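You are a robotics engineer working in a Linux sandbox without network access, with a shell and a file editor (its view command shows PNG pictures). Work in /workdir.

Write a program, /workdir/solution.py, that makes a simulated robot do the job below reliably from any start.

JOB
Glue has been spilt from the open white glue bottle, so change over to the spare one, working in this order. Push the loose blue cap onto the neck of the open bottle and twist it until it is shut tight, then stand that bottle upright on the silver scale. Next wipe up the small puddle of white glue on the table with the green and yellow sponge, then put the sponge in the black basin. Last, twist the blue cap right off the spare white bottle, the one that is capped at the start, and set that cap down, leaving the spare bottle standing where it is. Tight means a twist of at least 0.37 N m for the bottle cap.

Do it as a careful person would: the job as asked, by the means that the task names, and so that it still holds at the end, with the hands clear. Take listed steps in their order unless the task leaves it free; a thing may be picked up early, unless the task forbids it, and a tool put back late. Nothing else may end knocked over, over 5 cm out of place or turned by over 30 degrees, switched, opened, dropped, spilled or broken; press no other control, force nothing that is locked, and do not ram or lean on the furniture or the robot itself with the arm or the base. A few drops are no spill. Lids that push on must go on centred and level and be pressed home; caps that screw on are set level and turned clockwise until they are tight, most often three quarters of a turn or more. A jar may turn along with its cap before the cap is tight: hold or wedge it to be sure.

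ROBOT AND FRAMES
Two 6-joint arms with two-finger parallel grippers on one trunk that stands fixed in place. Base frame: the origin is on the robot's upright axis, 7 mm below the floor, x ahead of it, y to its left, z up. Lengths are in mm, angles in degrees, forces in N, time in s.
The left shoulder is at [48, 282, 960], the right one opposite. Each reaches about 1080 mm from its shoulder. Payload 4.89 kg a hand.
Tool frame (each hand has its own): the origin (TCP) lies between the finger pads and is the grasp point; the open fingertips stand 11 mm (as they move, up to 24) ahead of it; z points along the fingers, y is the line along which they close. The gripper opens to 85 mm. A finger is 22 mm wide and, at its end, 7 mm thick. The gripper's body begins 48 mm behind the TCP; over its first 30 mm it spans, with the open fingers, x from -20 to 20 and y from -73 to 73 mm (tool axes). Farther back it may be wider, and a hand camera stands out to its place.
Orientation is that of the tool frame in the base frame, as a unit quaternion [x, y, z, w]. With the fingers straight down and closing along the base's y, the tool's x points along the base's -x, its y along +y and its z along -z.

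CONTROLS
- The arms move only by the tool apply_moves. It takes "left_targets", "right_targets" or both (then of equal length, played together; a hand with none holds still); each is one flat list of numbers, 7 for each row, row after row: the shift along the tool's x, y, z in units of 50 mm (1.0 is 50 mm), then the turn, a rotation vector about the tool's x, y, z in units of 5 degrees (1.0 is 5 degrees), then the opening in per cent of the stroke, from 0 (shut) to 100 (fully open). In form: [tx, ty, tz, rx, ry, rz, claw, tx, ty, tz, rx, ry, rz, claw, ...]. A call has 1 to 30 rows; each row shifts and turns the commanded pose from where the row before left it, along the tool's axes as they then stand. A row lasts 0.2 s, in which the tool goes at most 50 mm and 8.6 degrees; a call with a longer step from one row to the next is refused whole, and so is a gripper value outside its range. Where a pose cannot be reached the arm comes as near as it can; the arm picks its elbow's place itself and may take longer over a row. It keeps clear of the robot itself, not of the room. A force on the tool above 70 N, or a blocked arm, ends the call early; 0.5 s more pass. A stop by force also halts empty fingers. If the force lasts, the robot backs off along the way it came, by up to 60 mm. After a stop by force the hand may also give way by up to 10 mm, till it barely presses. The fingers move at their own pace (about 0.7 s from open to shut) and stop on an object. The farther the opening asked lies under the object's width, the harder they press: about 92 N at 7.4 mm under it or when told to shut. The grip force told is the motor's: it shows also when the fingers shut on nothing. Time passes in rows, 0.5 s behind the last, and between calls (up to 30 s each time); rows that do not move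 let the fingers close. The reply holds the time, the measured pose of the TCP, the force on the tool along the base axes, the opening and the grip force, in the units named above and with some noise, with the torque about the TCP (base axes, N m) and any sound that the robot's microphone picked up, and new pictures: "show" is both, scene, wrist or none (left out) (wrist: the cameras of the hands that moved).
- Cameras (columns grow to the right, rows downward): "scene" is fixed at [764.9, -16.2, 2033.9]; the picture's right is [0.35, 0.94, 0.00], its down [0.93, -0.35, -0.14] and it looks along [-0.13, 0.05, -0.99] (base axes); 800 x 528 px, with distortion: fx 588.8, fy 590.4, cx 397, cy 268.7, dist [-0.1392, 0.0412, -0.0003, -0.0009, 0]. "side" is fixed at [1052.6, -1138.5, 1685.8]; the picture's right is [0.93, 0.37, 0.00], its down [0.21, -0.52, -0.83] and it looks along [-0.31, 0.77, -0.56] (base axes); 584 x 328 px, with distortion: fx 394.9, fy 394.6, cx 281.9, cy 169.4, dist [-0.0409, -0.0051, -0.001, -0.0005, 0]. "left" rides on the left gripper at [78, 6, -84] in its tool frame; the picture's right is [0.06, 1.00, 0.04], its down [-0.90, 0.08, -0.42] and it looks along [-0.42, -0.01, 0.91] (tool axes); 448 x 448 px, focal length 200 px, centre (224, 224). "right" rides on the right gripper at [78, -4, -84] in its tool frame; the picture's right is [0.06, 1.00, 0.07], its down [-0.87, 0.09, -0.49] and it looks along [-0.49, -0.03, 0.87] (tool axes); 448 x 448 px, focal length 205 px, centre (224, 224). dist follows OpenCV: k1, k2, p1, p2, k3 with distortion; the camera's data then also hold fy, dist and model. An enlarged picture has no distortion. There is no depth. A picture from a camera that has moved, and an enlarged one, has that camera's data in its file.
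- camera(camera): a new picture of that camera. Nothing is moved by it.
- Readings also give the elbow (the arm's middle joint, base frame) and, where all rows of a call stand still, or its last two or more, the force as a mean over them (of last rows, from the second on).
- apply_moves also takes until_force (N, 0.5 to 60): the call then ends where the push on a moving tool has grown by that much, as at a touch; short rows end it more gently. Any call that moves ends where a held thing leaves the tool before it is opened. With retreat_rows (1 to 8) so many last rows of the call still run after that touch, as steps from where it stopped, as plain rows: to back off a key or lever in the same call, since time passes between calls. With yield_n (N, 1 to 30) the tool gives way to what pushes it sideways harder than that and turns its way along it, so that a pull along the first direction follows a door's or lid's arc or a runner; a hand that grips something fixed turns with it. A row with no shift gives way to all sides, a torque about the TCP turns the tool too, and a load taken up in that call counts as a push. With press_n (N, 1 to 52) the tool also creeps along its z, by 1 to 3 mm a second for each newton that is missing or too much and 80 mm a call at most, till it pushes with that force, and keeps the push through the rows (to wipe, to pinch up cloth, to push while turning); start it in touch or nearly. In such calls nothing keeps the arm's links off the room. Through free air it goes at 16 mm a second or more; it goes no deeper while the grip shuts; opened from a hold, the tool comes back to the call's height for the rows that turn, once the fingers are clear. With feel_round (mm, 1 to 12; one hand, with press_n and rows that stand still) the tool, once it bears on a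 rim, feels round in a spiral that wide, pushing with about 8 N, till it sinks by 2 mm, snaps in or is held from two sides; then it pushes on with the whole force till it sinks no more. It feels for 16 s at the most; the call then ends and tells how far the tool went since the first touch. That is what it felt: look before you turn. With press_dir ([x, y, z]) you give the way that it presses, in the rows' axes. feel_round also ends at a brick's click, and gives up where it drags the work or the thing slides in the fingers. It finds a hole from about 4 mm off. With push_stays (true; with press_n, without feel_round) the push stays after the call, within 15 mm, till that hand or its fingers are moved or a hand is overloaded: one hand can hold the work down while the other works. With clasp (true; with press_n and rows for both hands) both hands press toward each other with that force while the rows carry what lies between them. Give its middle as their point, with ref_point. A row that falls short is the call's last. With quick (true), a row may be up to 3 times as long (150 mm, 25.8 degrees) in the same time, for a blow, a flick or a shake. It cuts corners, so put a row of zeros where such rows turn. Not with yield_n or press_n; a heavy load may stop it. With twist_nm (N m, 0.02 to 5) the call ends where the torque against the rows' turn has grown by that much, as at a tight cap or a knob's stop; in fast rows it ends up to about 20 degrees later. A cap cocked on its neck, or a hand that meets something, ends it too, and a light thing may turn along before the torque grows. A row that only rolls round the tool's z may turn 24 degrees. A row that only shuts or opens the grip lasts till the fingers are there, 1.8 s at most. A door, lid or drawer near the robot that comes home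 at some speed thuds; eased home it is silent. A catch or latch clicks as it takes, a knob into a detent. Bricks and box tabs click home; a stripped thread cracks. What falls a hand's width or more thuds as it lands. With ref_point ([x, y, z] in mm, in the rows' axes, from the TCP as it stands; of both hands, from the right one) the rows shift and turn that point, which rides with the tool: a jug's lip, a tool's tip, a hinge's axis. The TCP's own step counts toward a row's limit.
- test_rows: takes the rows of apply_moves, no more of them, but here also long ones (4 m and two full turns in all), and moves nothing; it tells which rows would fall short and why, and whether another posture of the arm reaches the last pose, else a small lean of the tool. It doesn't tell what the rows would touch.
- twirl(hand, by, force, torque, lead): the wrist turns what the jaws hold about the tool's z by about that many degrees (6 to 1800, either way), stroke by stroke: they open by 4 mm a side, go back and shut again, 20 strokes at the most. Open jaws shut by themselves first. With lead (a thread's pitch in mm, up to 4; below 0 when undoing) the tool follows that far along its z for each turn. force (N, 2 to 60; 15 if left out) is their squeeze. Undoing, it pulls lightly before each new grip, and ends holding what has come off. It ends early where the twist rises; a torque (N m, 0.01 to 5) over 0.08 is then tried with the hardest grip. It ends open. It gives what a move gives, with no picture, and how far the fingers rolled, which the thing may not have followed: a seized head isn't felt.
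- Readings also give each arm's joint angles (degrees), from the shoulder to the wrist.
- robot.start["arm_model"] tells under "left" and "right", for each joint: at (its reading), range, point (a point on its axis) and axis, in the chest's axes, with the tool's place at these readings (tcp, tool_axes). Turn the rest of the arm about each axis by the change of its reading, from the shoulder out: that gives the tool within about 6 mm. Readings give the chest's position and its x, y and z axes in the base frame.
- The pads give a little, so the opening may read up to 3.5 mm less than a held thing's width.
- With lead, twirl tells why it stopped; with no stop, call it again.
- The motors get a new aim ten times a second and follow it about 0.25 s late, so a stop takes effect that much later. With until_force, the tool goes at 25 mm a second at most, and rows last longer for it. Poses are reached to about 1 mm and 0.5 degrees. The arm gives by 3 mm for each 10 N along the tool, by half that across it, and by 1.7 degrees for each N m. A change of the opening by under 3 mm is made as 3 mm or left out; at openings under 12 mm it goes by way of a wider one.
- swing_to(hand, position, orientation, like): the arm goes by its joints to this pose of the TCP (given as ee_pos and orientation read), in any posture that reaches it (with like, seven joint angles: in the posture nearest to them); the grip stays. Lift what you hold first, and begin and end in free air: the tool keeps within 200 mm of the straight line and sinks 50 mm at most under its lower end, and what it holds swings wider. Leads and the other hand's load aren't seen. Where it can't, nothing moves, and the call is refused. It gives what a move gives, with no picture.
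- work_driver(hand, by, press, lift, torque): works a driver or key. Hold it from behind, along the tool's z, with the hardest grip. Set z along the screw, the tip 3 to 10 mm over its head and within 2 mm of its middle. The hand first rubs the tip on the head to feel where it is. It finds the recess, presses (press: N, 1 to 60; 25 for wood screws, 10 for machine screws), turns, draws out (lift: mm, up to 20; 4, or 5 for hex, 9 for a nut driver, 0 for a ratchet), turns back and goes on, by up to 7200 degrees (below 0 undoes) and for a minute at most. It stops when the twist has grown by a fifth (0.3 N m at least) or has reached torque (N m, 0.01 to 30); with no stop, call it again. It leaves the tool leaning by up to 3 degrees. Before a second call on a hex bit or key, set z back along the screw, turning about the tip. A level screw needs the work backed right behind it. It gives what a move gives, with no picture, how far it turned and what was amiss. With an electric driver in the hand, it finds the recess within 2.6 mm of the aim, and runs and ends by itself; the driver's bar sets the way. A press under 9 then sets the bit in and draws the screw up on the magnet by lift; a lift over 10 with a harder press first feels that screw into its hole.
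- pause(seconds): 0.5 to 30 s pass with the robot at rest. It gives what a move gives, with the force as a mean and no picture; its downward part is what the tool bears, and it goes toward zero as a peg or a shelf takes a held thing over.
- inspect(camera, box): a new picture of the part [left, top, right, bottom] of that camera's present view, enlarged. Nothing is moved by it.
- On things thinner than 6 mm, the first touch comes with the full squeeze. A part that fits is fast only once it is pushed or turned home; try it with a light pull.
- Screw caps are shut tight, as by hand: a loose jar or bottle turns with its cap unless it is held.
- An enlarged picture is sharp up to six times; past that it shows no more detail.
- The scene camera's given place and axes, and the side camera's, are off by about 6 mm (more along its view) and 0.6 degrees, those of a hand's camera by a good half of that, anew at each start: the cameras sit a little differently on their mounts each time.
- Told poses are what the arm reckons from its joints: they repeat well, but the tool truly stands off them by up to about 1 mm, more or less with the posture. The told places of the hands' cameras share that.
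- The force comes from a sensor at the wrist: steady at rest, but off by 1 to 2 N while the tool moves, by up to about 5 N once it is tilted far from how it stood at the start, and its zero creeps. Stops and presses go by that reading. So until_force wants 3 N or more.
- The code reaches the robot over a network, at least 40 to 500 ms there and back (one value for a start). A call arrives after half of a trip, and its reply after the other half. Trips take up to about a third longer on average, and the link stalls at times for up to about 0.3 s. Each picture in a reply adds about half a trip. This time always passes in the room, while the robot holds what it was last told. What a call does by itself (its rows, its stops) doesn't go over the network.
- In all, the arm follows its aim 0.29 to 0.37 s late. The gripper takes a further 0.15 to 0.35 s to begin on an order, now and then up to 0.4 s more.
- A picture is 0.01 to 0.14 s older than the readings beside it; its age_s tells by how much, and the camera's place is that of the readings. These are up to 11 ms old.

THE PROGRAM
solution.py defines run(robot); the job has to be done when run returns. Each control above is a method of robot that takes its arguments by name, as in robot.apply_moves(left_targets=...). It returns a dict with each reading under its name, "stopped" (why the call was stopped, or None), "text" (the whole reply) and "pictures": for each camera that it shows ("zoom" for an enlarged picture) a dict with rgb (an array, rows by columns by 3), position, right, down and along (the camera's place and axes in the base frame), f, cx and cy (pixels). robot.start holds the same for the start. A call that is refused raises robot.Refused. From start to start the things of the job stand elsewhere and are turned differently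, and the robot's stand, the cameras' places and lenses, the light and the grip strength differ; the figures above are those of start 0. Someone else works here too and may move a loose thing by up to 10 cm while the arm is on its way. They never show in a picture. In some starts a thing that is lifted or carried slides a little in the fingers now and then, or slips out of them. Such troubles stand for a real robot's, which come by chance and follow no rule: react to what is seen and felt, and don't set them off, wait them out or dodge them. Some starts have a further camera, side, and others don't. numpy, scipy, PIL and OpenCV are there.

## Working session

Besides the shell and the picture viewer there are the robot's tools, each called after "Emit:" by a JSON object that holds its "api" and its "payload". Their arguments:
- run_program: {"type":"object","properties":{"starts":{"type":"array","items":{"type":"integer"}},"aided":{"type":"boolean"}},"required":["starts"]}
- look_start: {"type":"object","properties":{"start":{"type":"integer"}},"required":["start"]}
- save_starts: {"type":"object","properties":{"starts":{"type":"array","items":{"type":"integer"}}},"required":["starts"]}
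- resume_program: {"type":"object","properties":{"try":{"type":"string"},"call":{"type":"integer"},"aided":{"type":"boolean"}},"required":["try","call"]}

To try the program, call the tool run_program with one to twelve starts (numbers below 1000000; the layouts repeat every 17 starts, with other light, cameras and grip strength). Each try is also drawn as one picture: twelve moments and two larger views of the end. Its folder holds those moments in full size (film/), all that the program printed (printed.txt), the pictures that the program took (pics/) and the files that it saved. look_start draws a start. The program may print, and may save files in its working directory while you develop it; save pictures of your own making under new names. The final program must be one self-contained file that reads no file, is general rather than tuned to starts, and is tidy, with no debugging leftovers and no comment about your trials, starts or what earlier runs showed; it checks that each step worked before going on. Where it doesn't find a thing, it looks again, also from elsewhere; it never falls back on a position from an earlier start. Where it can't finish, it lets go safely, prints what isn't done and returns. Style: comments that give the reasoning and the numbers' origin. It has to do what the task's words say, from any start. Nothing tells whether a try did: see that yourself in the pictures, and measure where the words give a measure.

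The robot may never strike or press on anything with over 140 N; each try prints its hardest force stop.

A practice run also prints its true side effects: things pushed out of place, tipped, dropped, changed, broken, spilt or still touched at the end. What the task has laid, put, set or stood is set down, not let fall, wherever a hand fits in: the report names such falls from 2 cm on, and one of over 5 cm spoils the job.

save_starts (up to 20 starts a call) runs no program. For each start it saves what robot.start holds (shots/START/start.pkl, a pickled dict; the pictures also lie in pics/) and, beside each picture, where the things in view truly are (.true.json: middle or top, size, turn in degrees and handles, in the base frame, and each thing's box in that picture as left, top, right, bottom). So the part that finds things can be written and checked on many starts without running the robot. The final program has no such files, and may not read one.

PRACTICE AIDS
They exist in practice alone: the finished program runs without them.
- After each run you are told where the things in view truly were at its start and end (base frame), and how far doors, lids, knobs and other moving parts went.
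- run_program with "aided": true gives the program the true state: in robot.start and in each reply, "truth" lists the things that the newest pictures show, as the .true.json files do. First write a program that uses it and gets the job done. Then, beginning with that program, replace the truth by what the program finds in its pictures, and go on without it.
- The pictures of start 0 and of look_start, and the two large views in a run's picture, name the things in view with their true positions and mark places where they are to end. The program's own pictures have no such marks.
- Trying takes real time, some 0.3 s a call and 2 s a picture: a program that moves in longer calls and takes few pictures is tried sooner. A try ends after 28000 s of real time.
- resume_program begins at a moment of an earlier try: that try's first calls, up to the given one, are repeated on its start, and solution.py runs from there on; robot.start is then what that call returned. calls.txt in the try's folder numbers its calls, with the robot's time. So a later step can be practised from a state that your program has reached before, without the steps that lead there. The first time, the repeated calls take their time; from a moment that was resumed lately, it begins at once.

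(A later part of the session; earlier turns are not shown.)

Emit:
{"api": "run_program", "payload": {"starts": [35,41,47,48,50,55,59,66], "aided": true}}

```text
start 35: the program ran to its end; ended at 180 s after 109 calls; force stops 0; side effects: sponge was laid on the spill, not wiped over it; picture: runs/019_start35/film.png
truly, at the start (base frame, mm): glue bottle middle [740.0, 214.0, 912.0], turned -93.0 degrees; kitchen scale pan top [773.0, 408.0, 835.0], turned -80.0 degrees; sponge middle [693.0, -99.0, 833.0]; black basin top [709.0, -346.0, 819.0], turned -84.0 degrees; glue bottle middle [809.0, -71.0, 912.0], turned -71.0 degrees; bottle cap middle [809.0, -71.0, 1003.0], turned -71.0 degrees; bottle cap middle [636.0, 249.0, 824.0], turned -123.0 degrees; kitchen scale tare button middle [673.0, 329.0, 836.0], slid to -0.0 (shut 0.0, open 2.0)
truly, at the end (base frame, mm): glue bottle middle [776.0, 407.0, 931.0], turned -92.0 degrees; kitchen scale pan top [773.0, 408.0, 835.0], turned -80.0 degrees; sponge middle [693.0, -99.0, 833.0]; black basin top [709.0, -346.0, 819.0], turned -84.0 degrees; glue bottle middle [809.0, -71.0, 912.0], turned -71.0 degrees; bottle cap middle [776.0, 407.0, 1022.0], turned 95.0 degrees; basin middle [709.0, -346.0, 886.0], turned -84.0 degrees; kitchen scale tare button middle [673.0, 329.0, 836.0], slid to -0.0 (shut 0.0, open 2.0); crumpled tissue middle [654.0, -418.0, 832.0], turned -84.0 degrees
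truly, parts that move: kitchen scale tare button slides from 0 (shut) to 2 (open) mm: -0 at the start, -0 to -0 on the way, -0 at the end; tuck flap turns from 0 (shut) to 90 (open) degrees: 0 at the start, 0 to 0 on the way, 0 at the end; tuck flap turns from 0 (shut) to 90 (open) degrees: 0 at the start, 0 to 0 on the way, 0 at the end; tuck flap turns from 0 (shut) to 90 (open) degrees: 0 at the start, 0 to 0 on the way, 0 at the end; lid panel turns from 0 (shut) to -90 (open) degrees: 0.2 at the start, 0.2 to 0.2 on the way, 0.2 at the end; outer dust flap turns from 0 (shut) to 90 (open) degrees: 0 at the start, 0 to 0 on the way, 0 at the end; lid panel turns from 0 (shut) to -90 (open) degrees: 0.1 at the start, 0.1 to 0.1 on the way, 0.1 at the end; lid panel turns from 0 (shut) to -90 (open) degrees: 0.2 at the start, 0.2 to 0.2 on the way, 0.2 at the end
Done: find the things
Done: cap the open bottle
Done: stand it on the scale
Traceback (most recent call last):
  File "solution.py", line 1509, in run
    try: _run(robot)
         ~~~~^^^^^^^
  File "solution.py", line 1442, in run
    step()
    ~~~~^^
  File "solution.py", line 1470, in w
    r=fn(*a,**k)
  File "solution.py", line 1361, in wipe_up
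    self.pick_sponge(arm)
    ~~~~~~~~~~~~~~~~^^^^^
  File "solution.py", line 1470, in w
    r=fn(*a,**k)
  File "solution.py", line 1318, in pick_sponge
    self.approach(arm, "sponge", bench.ground(bench.places["sponge"]) + hang,
    ~~~~~~~~~~~~~^^^^^^^^^^^^^^^^^^^^^^^^^^^^^^^^^^^^^^^^^^^^^^^^^^^^^^^^^^^^
  File "solution.py", line 1470, in w
    r=fn(*a,**k)
TypeError: Job.approach() takes 5 positional arguments but 6 were given

t 178.6 calls 109 cpu 6

start 41: the program ran to its end; ended at 207 s after 124 calls; force stops 0; side effects: sponge was laid on the spill, not wiped over it; picture: runs/019_start41/film.png
truly, at the start (base frame, mm): glue bottle middle [773.0, 96.0, 880.0], turned 163.0 degrees; kitchen scale pan top [762.0, 306.0, 807.0], turned -78.0 degrees; sponge middle [753.0, -60.0, 805.0]; black basin top [624.0, -442.0, 792.0], turned -85.0 degrees; glue bottle middle [658.0, -137.0, 880.0], turned 148.0 degrees; bottle cap middle [658.0, -137.0, 968.0], turned 148.0 degrees; kitchen scale tare button middle [668.0, 229.0, 808.0], slid to -0.0 (shut 0.0, open 2.0); bottle cap middle [649.0, 141.0, 796.0], turned -125.0 degrees; basin middle [624.0, -442.0, 856.0], turned -85.0 degrees; kitchen scale middle [744.0, 302.0, 798.0], turned -78.0 degrees
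truly, at the end (base frame, mm): glue bottle middle [758.0, 305.0, 899.0], turned 162.0 degrees; kitchen scale pan top [762.0, 306.0, 807.0], turned -78.0 degrees; sponge middle [753.0, -60.0, 805.0]; black basin top [624.0, -442.0, 792.0], turned -85.0 degrees; glue bottle middle [658.0, -137.0, 880.0], turned 148.0 degrees; bottle cap middle [658.0, -137.0, 968.0], turned 148.0 degrees; bottle cap middle [758.0, 305.0, 987.0], turned -178.0 degrees; basin middle [624.0, -442.0, 856.0], turned -85.0 degrees
truly, parts that move: kitchen scale tare button slides from 0 (shut) to 2 (open) mm: -0 at the start, -0 to -0 on the way, -0 at the end; tuck flap turns from 0 (shut) to 90 (open) degrees: -0.7 at the start, -0.7 to -0.7 on the way, -0.7 at the end; lid panel turns from 0 (shut) to -90 (open) degrees: 0.8 at the start, 0.8 to 0.8 on the way, 0.8 at the end; tuck flap turns from 0 (shut) to 90 (open) degrees: 0 at the start, 0 to 0 on the way, 0 at the end; tuck flap turns from 0 (shut) to 90 (open) degrees: 0 at the start, 0 to 0 on the way, 0 at the end; outer dust flap turns from 0 (shut) to 90 (open) degrees: 0 at the start, 0 to 0 on the way, 0 at the end; lid panel turns from 0 (shut) to -90 (open) degrees: 0.2 at the start, 0.2 to 0.2 on the way, 0.2 at the end; lid panel turns from 0 (shut) to -90 (open) degrees: 0.1 at the start, 0.1 to 0.1 on the way, 0.1 at the end
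Done: find the things
Done: cap the open bottle
Done: stand it on the scale
Traceback (most recent call last):
  File "solution.py", line 1509, in run
    try: _run(robot)
         ~~~~^^^^^^^
  File "solution.py", line 1442, in run
    step()
    ~~~~^^
  File "solution.py", line 1470, in w
    r=fn(*a,**k)
  File "solution.py", line 1361, in wipe_up
    self.pick_sponge(arm)
    ~~~~~~~~~~~~~~~~^^^^^
  File "solution.py", line 1470, in w
    r=fn(*a,**k)
  File "solution.py", line 1318, in pick_sponge
    self.approach(arm, "sponge", bench.ground(bench.places["sponge"]) + hang,
    ~~~~~~~~~~~~~^^^^^^^^^^^^^^^^^^^^^^^^^^^^^^^^^^^^^^^^^^^^^^^^^^^^^^^^^^^^
  File "solution.py", line 1470, in w
    r=fn(*a,**k)
TypeError: Job.approach() takes 5 positional arguments but 6 were given

t 205.6 calls 124 cpu 6

start 47: the program ran to its end; ended at 205 s after 93 calls; force stops 0; side effects: sponge was laid on the spill, not wiped over it; picture: runs/019_start47/film.png
truly, at the start (base frame, mm): glue bottle middle [703.0, 271.0, 816.0], turned -171.0 degrees; kitchen scale pan top [727.0, 418.0, 748.0], turned -105.0 degrees; sponge middle [650.0, -1.0, 745.0]; black basin top [685.0, -259.0, 733.0], turned -92.0 degrees; glue bottle middle [765.0, 103.0, 816.0], turned 24.0 degrees; kitchen scale tare button middle [615.0, 392.0, 748.0], slid to -0.0 (shut 0.0, open 2.0); bottle cap middle [765.0, 103.0, 898.0], turned 24.0 degrees; outer dust flap middle [605.0, 690.0, 830.0], turned to 0.0 degrees (shut 0.0, open 90.0); bottle cap middle [620.0, 273.0, 737.0], turned -100.0 degrees; kitchen scale middle [710.0, 422.0, 739.0], turned -105.0 degrees; outer side panel middle [674.0, 679.0, 830.0], turned to 180.0 degrees (shut 180.0, open 90.0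); basin middle [685.0, -259.0, 793.0], turned -92.0 degrees; outer bottom flap middle [737.0, 664.0, 830.0], turned to 0.0 degrees (shut 0.0, open 90.0); tuck flap middle [797.0, 376.0, 730.0], turned to -0.0 degrees (shut 0.0, open 90.0); crumpled tissue middle [627.0, -317.0, 745.0], turned -92.0 degrees; back bottom flap middle [759.0, 733.0, 828.0], turned to -0.0 degrees (shut 0.0, open 90.0)
truly, at the end (base frame, mm): glue bottle middle [703.0, 271.0, 816.0], turned -171.0 degrees; kitchen scale pan top [727.0, 418.0, 748.0], turned -105.0 degrees; sponge middle [650.0, -1.0, 745.0]; black basin top [685.0, -259.0, 733.0], turned -92.0 degrees; glue bottle middle [765.0, 103.0, 816.0], turned 24.0 degrees; bottle cap middle [765.0, 103.0, 898.0], turned 24.0 degrees; bottle cap middle [620.0, 273.0, 737.0], turned -100.0 degrees; kitchen scale tare button middle [615.0, 392.0, 748.0], slid to -0.0 (shut 0.0, open 2.0); kitchen scale middle [710.0, 422.0, 739.0], turned -105.0 degrees; tuck flap middle [797.0, 376.0, 730.0], turned to -0.0 degrees (shut 0.0, open 90.0); lid panel middle [841.0, 413.0, 730.0], turned to 0.4 degrees (shut 0.0, open -90.0); tuck flap middle [838.0, 75.0, 741.0], turned to 0.0 degrees (shut 0.0, open 90.0); tuck flap middle [842.0, 72.0, 742.0], turned to 0.0 degrees (shut 0.0, open 90.0); lid panel middle [896.0, 78.0, 741.0], turned to 0.2 degrees (shut 0.0, open -90.0); lid panel middle [900.0, 76.0, 742.0], turned to 0.1 degrees (shut 0.0, open -90.0); outer dust flap middle [957.0, 302.0, 731.0], turned to 0.0 degrees (shut 0.0, open 90.0)
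truly, parts that move: kitchen scale tare button slides from 0 (shut) to 2 (open) mm: -0 at the start, -0 to -0 on the way, -0 at the end; outer dust flap turns from 0 (shut) to 90 (open) degrees: 0 at the start, 0 to 0 on the way, 0 at the end; outer side panel turns from 180 (shut) to 90 (open) degrees: 180 at the start, 180 to 180 on the way, 180 at the end; outer bottom flap turns from 0 (shut) to 90 (open) degrees: 0 at the start, 0 to 0 on the way, 0 at the end; tuck flap turns from 0 (shut) to 90 (open) degrees: -0 at the start, -0 to -0 on the way, -0 at the end; back bottom flap turns from 0 (shut) to 90 (open) degrees: -0 at the start, -0 to -0 on the way, -0 at the end; tuck flap turns from 0 (shut) to 90 (open) degrees: -0 at the start, -0 to -0 on the way, -0 at the end; lid panel turns from 0 (shut) to -90 (open) degrees: 0.4 at the start, 0.4 to 0.4 on the way, 0.4 at the end
Done: find the things
Trying to cap the open bottle: there is no room to grip the cap
Trying to cap the open bottle: there is no room to grip the cap
Trying to cap the open bottle: there is no room to grip the cap
Trying to cap the open bottle: there is no room to grip the cap
Trying to cap the open bottle: there is no room to grip the cap
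Not done: cap the open bottle; stand it on the scale; wipe up the glue; put the sponge in the basin; take the spare bottle's cap off and set it down
t 204.4 calls 93 cpu 7

start 48: the program ran to its end; ended at 224 s after 110 calls; force stops 0; side effects: sponge was laid on the spill, not wiped over it; picture: runs/019_start48/film.png
truly, at the start (base frame, mm): glue bottle middle [775.0, 118.0, 894.0], turned 158.0 degrees; kitchen scale pan top [751.0, 374.0, 819.0], turned -87.0 degrees; sponge middle [597.0, -93.0, 817.0]; black basin top [654.0, -391.0, 804.0], turned -101.0 degrees; glue bottle middle [720.0, -139.0, 894.0], turned -68.0 degrees; bottle cap middle [720.0, -139.0, 983.0], turned -68.0 degrees; bottle cap middle [632.0, 199.0, 808.0], turned -143.0 degrees; kitchen scale tare button middle [644.0, 311.0, 820.0], slid to -0.0 (shut 0.0, open 2.0); basin middle [654.0, -391.0, 869.0], turned -101.0 degrees; crumpled tissue middle [582.0, -443.0, 816.0], turned -101.0 degrees; kitchen scale middle [732.0, 373.0, 809.0], turned -87.0 degrees
truly, at the end (base frame, mm): glue bottle middle [753.0, 371.0, 913.0], turned 158.0 degrees; kitchen scale pan top [751.0, 374.0, 819.0], turned -87.0 degrees; sponge middle [597.0, -93.0, 817.0]; black basin top [654.0, -391.0, 804.0], turned -101.0 degrees; glue bottle middle [720.0, -139.0, 894.0], turned -68.0 degrees; bottle cap middle [753.0, 371.0, 1002.0], turned 117.0 degrees; bottle cap middle [720.0, -139.0, 983.0], turned -68.0 degrees; basin middle [654.0, -391.0, 869.0], turned -101.0 degrees; kitchen scale tare button middle [644.0, 311.0, 820.0], slid to -0.0 (shut 0.0, open 2.0); crumpled tissue middle [582.0, -443.0, 816.0], turned -101.0 degrees
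truly, parts that move: kitchen scale tare button slides from 0 (shut) to 2 (open) mm: -0 at the start, -0 to -0 on the way, -0 at the end; tuck flap turns from 0 (shut) to 90 (open) degrees: 0 at the start, 0 to 0 on the way, 0 at the end; tuck flap turns from 0 (shut) to 90 (open) degrees: 0 at the start, 0 to 0 on the way, 0 at the end; outer dust flap turns from 0 (shut) to 90 (open) degrees: 0 at the start, 0 to 0 on the way, 0 at the end; lid panel turns from 0 (shut) to -90 (open) degrees: 0.2 at the start, 0.2 to 0.2 on the way, 0.2 at the end; lid panel turns from 0 (shut) to -90 (open) degrees: 0.1 at the start, 0.1 to 0.1 on the way, 0.1 at the end; lid panel turns from 0 (shut) to -90 (open) degrees: 0.1 at the start, 0.1 to 0.1 on the way, 0.1 at the end; outer side panel turns from 180 (shut) to 90 (open) degrees: 180 at the start, 180 to 180.1 on the way, 180.1 at the end
Done: find the things
Done: cap the open bottle
Done: stand it on the scale
Traceback (most recent call last):
  File "solution.py", line 1509, in run
    try: _run(robot)
         ~~~~^^^^^^^
  File "solution.py", line 1442, in run
    step()
    ~~~~^^
  File "solution.py", line 1470, in w
    r=fn(*a,**k)
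  File "solution.py", line 1361, in wipe_up
    self.pick_sponge(arm)
    ~~~~~~~~~~~~~~~~^^^^^
  File "solution.py", line 1470, in w
    r=fn(*a,**k)
  File "solution.py", line 1318, in pick_sponge
    self.approach(arm, "sponge", bench.ground(bench.places["sponge"]) + hang,
    ~~~~~~~~~~~~~^^^^^^^^^^^^^^^^^^^^^^^^^^^^^^^^^^^^^^^^^^^^^^^^^^^^^^^^^^^^
  File "solution.py", line 1470, in w
    r=fn(*a,**k)
TypeError: Job.approach() takes 5 positional arguments but 6 were given

t 221.5 calls 110 cpu 6

start 50: the program ran to its end; ended at 209 s after 111 calls; force stops 0; side effects: sponge was laid on the spill, not wiped over it; picture: runs/019_start50/film.png
truly, at the start (base frame, mm): glue bottle middle [819.0, 177.0, 801.0], turned -81.0 degrees; kitchen scale pan top [790.0, 338.0, 734.0], turned -86.0 degrees; sponge middle [658.0, -102.0, 733.0]; black basin top [723.0, -326.0, 721.0], turned -74.0 degrees; glue bottle middle [764.0, -62.0, 801.0], turned -10.0 degrees; bottle cap middle [764.0, -62.0, 880.0], turned -10.0 degrees; kitchen scale tare button middle [695.0, 281.0, 735.0], slid to -0.0 (shut 0.0, open 2.0); bottle cap middle [679.0, 206.0, 725.0], turned -75.0 degrees; basin middle [723.0, -326.0, 779.0], turned -74.0 degrees; kitchen scale middle [773.0, 337.0, 726.0], turned -86.0 degrees; outer dust flap middle [660.0, 610.0, 814.0], turned to 0.0 degrees (shut 0.0, open 90.0); crumpled tissue middle [686.0, -397.0, 732.0], turned -74.0 degrees; outer side panel middle [726.0, 598.0, 814.0], turned to 180.0 degrees (shut 180.0, open 90.0); outer bottom flap middle [787.0, 582.0, 814.0], turned to 0.0 degrees (shut 0.0, open 90.0)
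truly, at the end (base frame, mm): glue bottle middle [794.0, 337.0, 818.0], turned -82.0 degrees; kitchen scale pan top [790.0, 338.0, 734.0], turned -86.0 degrees; sponge middle [658.0, -102.0, 733.0]; black basin top [723.0, -326.0, 721.0], turned -74.0 degrees; glue bottle middle [764.0, -62.0, 801.0], turned -10.0 degrees
truly, parts that move: kitchen scale tare button slides from 0 (shut) to 2 (open) mm: -0 at the start, -0 to -0 on the way, -0 at the end; outer dust flap turns from 0 (shut) to 90 (open) degrees: 0 at the start, 0 to 0 on the way, 0 at the end; outer side panel turns from 180 (shut) to 90 (open) degrees: 180 at the start, 180 to 180 on the way, 180 at the end; outer bottom flap turns from 0 (shut) to 90 (open) degrees: 0 at the start, 0 to 0 on the way, 0 at the end; tuck flap turns from 0 (shut) to 90 (open) degrees: 0 at the start, 0 to 0 on the way, 0 at the end; tuck flap turns from 0 (shut) to 90 (open) degrees: 0 at the start, 0 to 0 on the way, 0 at the end; tuck flap turns from 0 (shut) to 90 (open) degrees: 0 at the start, 0 to 0 on the way, 0 at the end; lid panel turns from 0 (shut) to -90 (open) degrees: 0.2 at the start, 0.2 to 0.2 on the way, 0.2 at the end
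Done: find the things
Done: cap the open bottle
Done: stand it on the scale
Traceback (most recent call last):
  File "solution.py", line 1509, in run
    try: _run(robot)
         ~~~~^^^^^^^
  File "solution.py", line 1442, in run
    step()
    ~~~~^^
  File "solution.py", line 1470, in w
    r=fn(*a,**k)
  File "solution.py", line 1361, in wipe_up
    self.pick_sponge(arm)
    ~~~~~~~~~~~~~~~~^^^^^
  File "solution.py", line 1470, in w
    r=fn(*a,**k)
  File "solution.py", line 1318, in pick_sponge
    self.approach(arm, "sponge", bench.ground(bench.places["sponge"]) + hang,
    ~~~~~~~~~~~~~^^^^^^^^^^^^^^^^^^^^^^^^^^^^^^^^^^^^^^^^^^^^^^^^^^^^^^^^^^^^
  File "solution.py", line 1470, in w
    r=fn(*a,**k)
TypeError: Job.approach() takes 5 positional arguments but 6 were given

t 207.3 calls 111 cpu 6

start 55: the program ran to its end; ended at 194 s after 110 calls; force stops 0; side effects: sponge was laid on the spill, not wiped over it; picture: runs/019_start55/film.png
truly, at the start (base frame, mm): glue bottle middle [814.0, 275.0, 902.0], turned 107.0 degrees; kitchen scale pan top [739.0, 486.0, 825.0], turned -86.0 degrees; sponge middle [668.0, -61.0, 823.0]; black basin top [741.0, -299.0, 810.0], turned -92.0 degrees; glue bottle middle [798.0, -15.0, 902.0], turned 161.0 degrees; bottle cap middle [798.0, -15.0, 992.0], turned 161.0 degrees; basin middle [741.0, -299.0, 876.0], turned -92.0 degrees; bottle cap middle [637.0, 306.0, 815.0], turned -133.0 degrees; kitchen scale tare button middle [632.0, 418.0, 827.0], slid to -0.0 (shut 0.0, open 2.0); crumpled tissue middle [676.0, -362.0, 823.0], turned -92.0 degrees
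truly, at the end (base frame, mm): glue bottle middle [737.0, 483.0, 921.0], turned 107.0 degrees; kitchen scale pan top [739.0, 486.0, 825.0], turned -86.0 degrees; sponge middle [668.0, -61.0, 823.0]; black basin top [741.0, -299.0, 810.0], turned -92.0 degrees; glue bottle middle [798.0, -15.0, 902.0], turned 161.0 degrees; bottle cap middle [737.0, 483.0, 1011.0], turned 127.0 degrees; kitchen scale tare button middle [632.0, 418.0, 827.0], slid to -0.0 (shut 0.0, open 2.0); basin middle [741.0, -299.0, 876.0], turned -92.0 degrees
truly, parts that move: kitchen scale tare button slides from 0 (shut) to 2 (open) mm: -0 at the start, -0 to -0 on the way, -0 at the end; outer dust flap turns from 0 (shut) to 90 (open) degrees: 0 at the start, 0 to 0 on the way, 0 at the end; outer side panel turns from 180 (shut) to 90 (open) degrees: 180 at the start, 180 to 180.1 on the way, 180.1 at the end; tuck flap turns from 0 (shut) to 90 (open) degrees: 0 at the start, 0 to 0 on the way, 0 at the end; tuck flap turns from 0 (shut) to 90 (open) degrees: 0 at the start, 0 to 0 on the way, 0 at the end; lid panel turns from 0 (shut) to -90 (open) degrees: 0.2 at the start, 0.2 to 0.2 on the way, 0.2 at the end; lid panel turns from 0 (shut) to -90 (open) degrees: 0.1 at the start, 0.1 to 0.1 on the way, 0.1 at the end; tuck flap turns from 0 (shut) to 90 (open) degrees: 0 at the start, 0 to 0 on the way, 0 at the end
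Done: find the things
Done: cap the open bottle
Done: stand it on the scale
Traceback (most recent call last):
  File "solution.py", line 1509, in run
    try: _run(robot)
         ~~~~^^^^^^^
  File "solution.py", line 1442, in run
    step()
    ~~~~^^
  File "solution.py", line 1470, in w
    r=fn(*a,**k)
  File "solution.py", line 1361, in wipe_up
    self.pick_sponge(arm)
    ~~~~~~~~~~~~~~~~^^^^^
  File "solution.py", line 1470, in w
    r=fn(*a,**k)
  File "solution.py", line 1318, in pick_sponge
    self.approach(arm, "sponge", bench.ground(bench.places["sponge"]) + hang,
    ~~~~~~~~~~~~~^^^^^^^^^^^^^^^^^^^^^^^^^^^^^^^^^^^^^^^^^^^^^^^^^^^^^^^^^^^^
  File "solution.py", line 1470, in w
    r=fn(*a,**k)
TypeError: Job.approach() takes 5 positional arguments but 6 were given

t 193.2 calls 110 cpu 6

start 59: the program ran to its end; ended at 309 s after 154 calls; force stops 0; side effects: sponge was laid on the spill, not wiped over it; picture: runs/019_start59/film.png
truly, at the start (base frame, mm): glue bottle middle [757.0, 46.0, 910.0], turned -96.0 degrees; kitchen scale pan top [747.0, 389.0, 835.0], turned -110.0 degrees; sponge middle [604.0, -76.0, 833.0]; black basin top [659.0, -381.0, 819.0], turned -74.0 degrees; glue bottle middle [746.0, -67.0, 910.0], turned 170.0 degrees; bottle cap middle [746.0, -67.0, 1000.0], turned 170.0 degrees; bottle cap middle [640.0, 237.0, 824.0], turned -112.0 degrees; kitchen scale tare button middle [623.0, 372.0, 836.0], slid to -0.0 (shut 0.0, open 2.0); basin middle [659.0, -381.0, 885.0], turned -74.0 degrees; kitchen scale middle [729.0, 396.0, 825.0], turned -110.0 degrees; crumpled tissue middle [618.0, -461.0, 832.0], turned -74.0 degrees
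truly, at the end (base frame, mm): glue bottle middle [751.0, 388.0, 929.0], turned -97.0 degrees; kitchen scale pan top [747.0, 389.0, 835.0], turned -110.0 degrees; sponge middle [604.0, -76.0, 833.0]; black basin top [659.0, -381.0, 819.0], turned -74.0 degrees; glue bottle middle [746.0, -67.0, 910.0], turned 170.0 degrees; bottle cap middle [751.0, 388.0, 1019.0], turned 134.0 degrees; basin middle [659.0, -381.0, 885.0], turned -74.0 degrees; bottle cap middle [746.0, -67.0, 1000.0], turned 170.0 degrees; kitchen scale tare button middle [623.0, 372.0, 836.0], slid to -0.0 (shut 0.0, open 2.0); crumpled tissue middle [618.0, -461.0, 832.0], turned -74.0 degrees
truly, parts that move: kitchen scale tare button slides from 0 (shut) to 2 (open) mm: -0 at the start, -0 to -0 on the way, -0 at the end; tuck flap turns from 0 (shut) to 90 (open) degrees: 0 at the start, 0 to 0 on the way, 0 at the end; tuck flap turns from 0 (shut) to 90 (open) degrees: 0 at the start, 0 to 0 on the way, 0 at the end; tuck flap turns from 0 (shut) to 90 (open) degrees: 0 at the start, 0 to 0 on the way, 0 at the end; lid panel turns from 0 (shut) to -90 (open) degrees: 0.2 at the start, 0.2 to 0.2 on the way, 0.2 at the end; lid panel turns from 0 (shut) to -90 (open) degrees: 0.1 at the start, 0.1 to 0.1 on the way, 0.1 at the end; lid panel turns from 0 (shut) to -90 (open) degrees: 0.1 at the start, 0.1 to 0.1 on the way, 0.1 at the end; front panel turns from 180 (shut) to 0 (open) degrees: 180 at the start, 180 to 180 on the way, 180 at the end
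Done: find the things
Trying to cap the open bottle: the cap would not go onto the neck
Done: cap the open bottle
Done: stand it on the scale
Traceback (most recent call last):
  File "solution.py", line 1509, in run
    try: _run(robot)
         ~~~~^^^^^^^
  File "solution.py", line 1442, in run
    step()
    ~~~~^^
  File "solution.py", line 1470, in w
    r=fn(*a,**k)
  File "solution.py", line 1361, in wipe_up
    self.pick_sponge(arm)
    ~~~~~~~~~~~~~~~~^^^^^
  File "solution.py", line 1470, in w
    r=fn(*a,**k)
  File "solution.py", line 1318, in pick_sponge
    self.approach(arm, "sponge", bench.ground(bench.places["sponge"]) + hang,
    ~~~~~~~~~~~~~^^^^^^^^^^^^^^^^^^^^^^^^^^^^^^^^^^^^^^^^^^^^^^^^^^^^^^^^^^^^
  File "solution.py", line 1470, in w
    r=fn(*a,**k)
TypeError: Job.approach() takes 5 positional arguments but 6 were given

t 307.3 calls 154 cpu 8

start 66: the program ran to its end; ended at 184 s after 110 calls; force stops 0; side effects: sponge was laid on the spill, not wiped over it; picture: runs/019_start66/film.png
truly, at the start (base frame, mm): glue bottle middle [795.0, 252.0, 797.0], turned 141.0 degrees; kitchen scale pan top [724.0, 454.0, 731.0], turned -69.0 degrees; sponge middle [650.0, -7.0, 729.0]; black basin top [697.0, -250.0, 717.0], turned -94.0 degrees; glue bottle middle [764.0, 119.0, 797.0], turned -82.0 degrees; bottle cap middle [764.0, 119.0, 877.0], turned -82.0 degrees; basin middle [697.0, -250.0, 775.0], turned -94.0 degrees; crumpled tissue middle [638.0, -304.0, 728.0], turned -94.0 degrees; kitchen scale tare button middle [651.0, 371.0, 731.0], slid to -0.0 (shut 0.0, open 2.0); outer dust flap middle [616.0, 670.0, 810.0], turned to 0.0 degrees (shut 0.0, open 90.0); bottle cap middle [635.0, 267.0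, 721.0], turned -36.0 degrees; outer side panel middle [682.0, 659.0, 810.0], turned to 180.0 degrees (shut 180.0, open 90.0); kitchen scale middle [708.0, 448.0, 722.0], turned -69.0 degrees; outer bottom flap middle [743.0, 645.0, 810.0], turned to 0.0 degrees (shut 0.0, open 90.0)
truly, at the end (base frame, mm): glue bottle middle [721.0, 457.0, 814.0], turned 141.0 degrees; kitchen scale pan top [724.0, 454.0, 731.0], turned -69.0 degrees; sponge middle [650.0, -7.0, 729.0]; black basin top [697.0, -250.0, 717.0], turned -94.0 degrees; glue bottle middle [764.0, 119.0, 797.0], turned -82.0 degrees; bottle cap middle [721.0, 458.0, 894.0], turned -131.0 degrees
truly, parts that move: kitchen scale tare button slides from 0 (shut) to 2 (open) mm: -0 at the start, -0 to -0 on the way, -0 at the end; outer dust flap turns from 0 (shut) to 90 (open) degrees: 0 at the start, 0 to 0 on the way, 0 at the end; outer side panel turns from 180 (shut) to 90 (open) degrees: 180 at the start, 180 to 180 on the way, 180 at the end; outer bottom flap turns from 0 (shut) to 90 (open) degrees: 0 at the start, 0 to 0 on the way, 0 at the end; tuck flap turns from 0 (shut) to 90 (open) degrees: -0.1 at the start, -0.1 to -0.1 on the way, -0.1 at the end; tuck flap turns from 0 (shut) to 90 (open) degrees: 0 at the start, 0 to 0 on the way, 0 at the end; tuck flap turns from 0 (shut) to 90 (open) degrees: 0 at the start, 0 to 0 on the way, 0 at the end; lid panel turns from 0 (shut) to -90 (open) degrees: 0.4 at the start, 0.4 to 0.4 on the way, 0.4 at the end
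Done: find the things
Done: cap the open bottle
Done: stand it on the scale
Traceback (most recent call last):
  File "solution.py", line 1509, in run
    try: _run(robot)
         ~~~~^^^^^^^
  File "solution.py", line 1442, in run
    step()
    ~~~~^^
  File "solution.py", line 1470, in w
    r=fn(*a,**k)
  File "solution.py", line 1361, in wipe_up
    self.pick_sponge(arm)
    ~~~~~~~~~~~~~~~~^^^^^
  File "solution.py", line 1470, in w
    r=fn(*a,**k)
  File "solution.py", line 1318, in pick_sponge
    self.approach(arm, "sponge", bench.ground(bench.places["sponge"]) + hang,
    ~~~~~~~~~~~~~^^^^^^^^^^^^^^^^^^^^^^^^^^^^^^^^^^^^^^^^^^^^^^^^^^^^^^^^^^^^
  File "solution.py", line 1470, in w
    r=fn(*a,**k)
TypeError: Job.approach() takes 5 positional arguments but 6 were given

t 182.5 calls 110 cpu 6
```

```bash
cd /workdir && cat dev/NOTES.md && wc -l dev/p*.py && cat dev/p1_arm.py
```

```text
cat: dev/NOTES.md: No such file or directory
```

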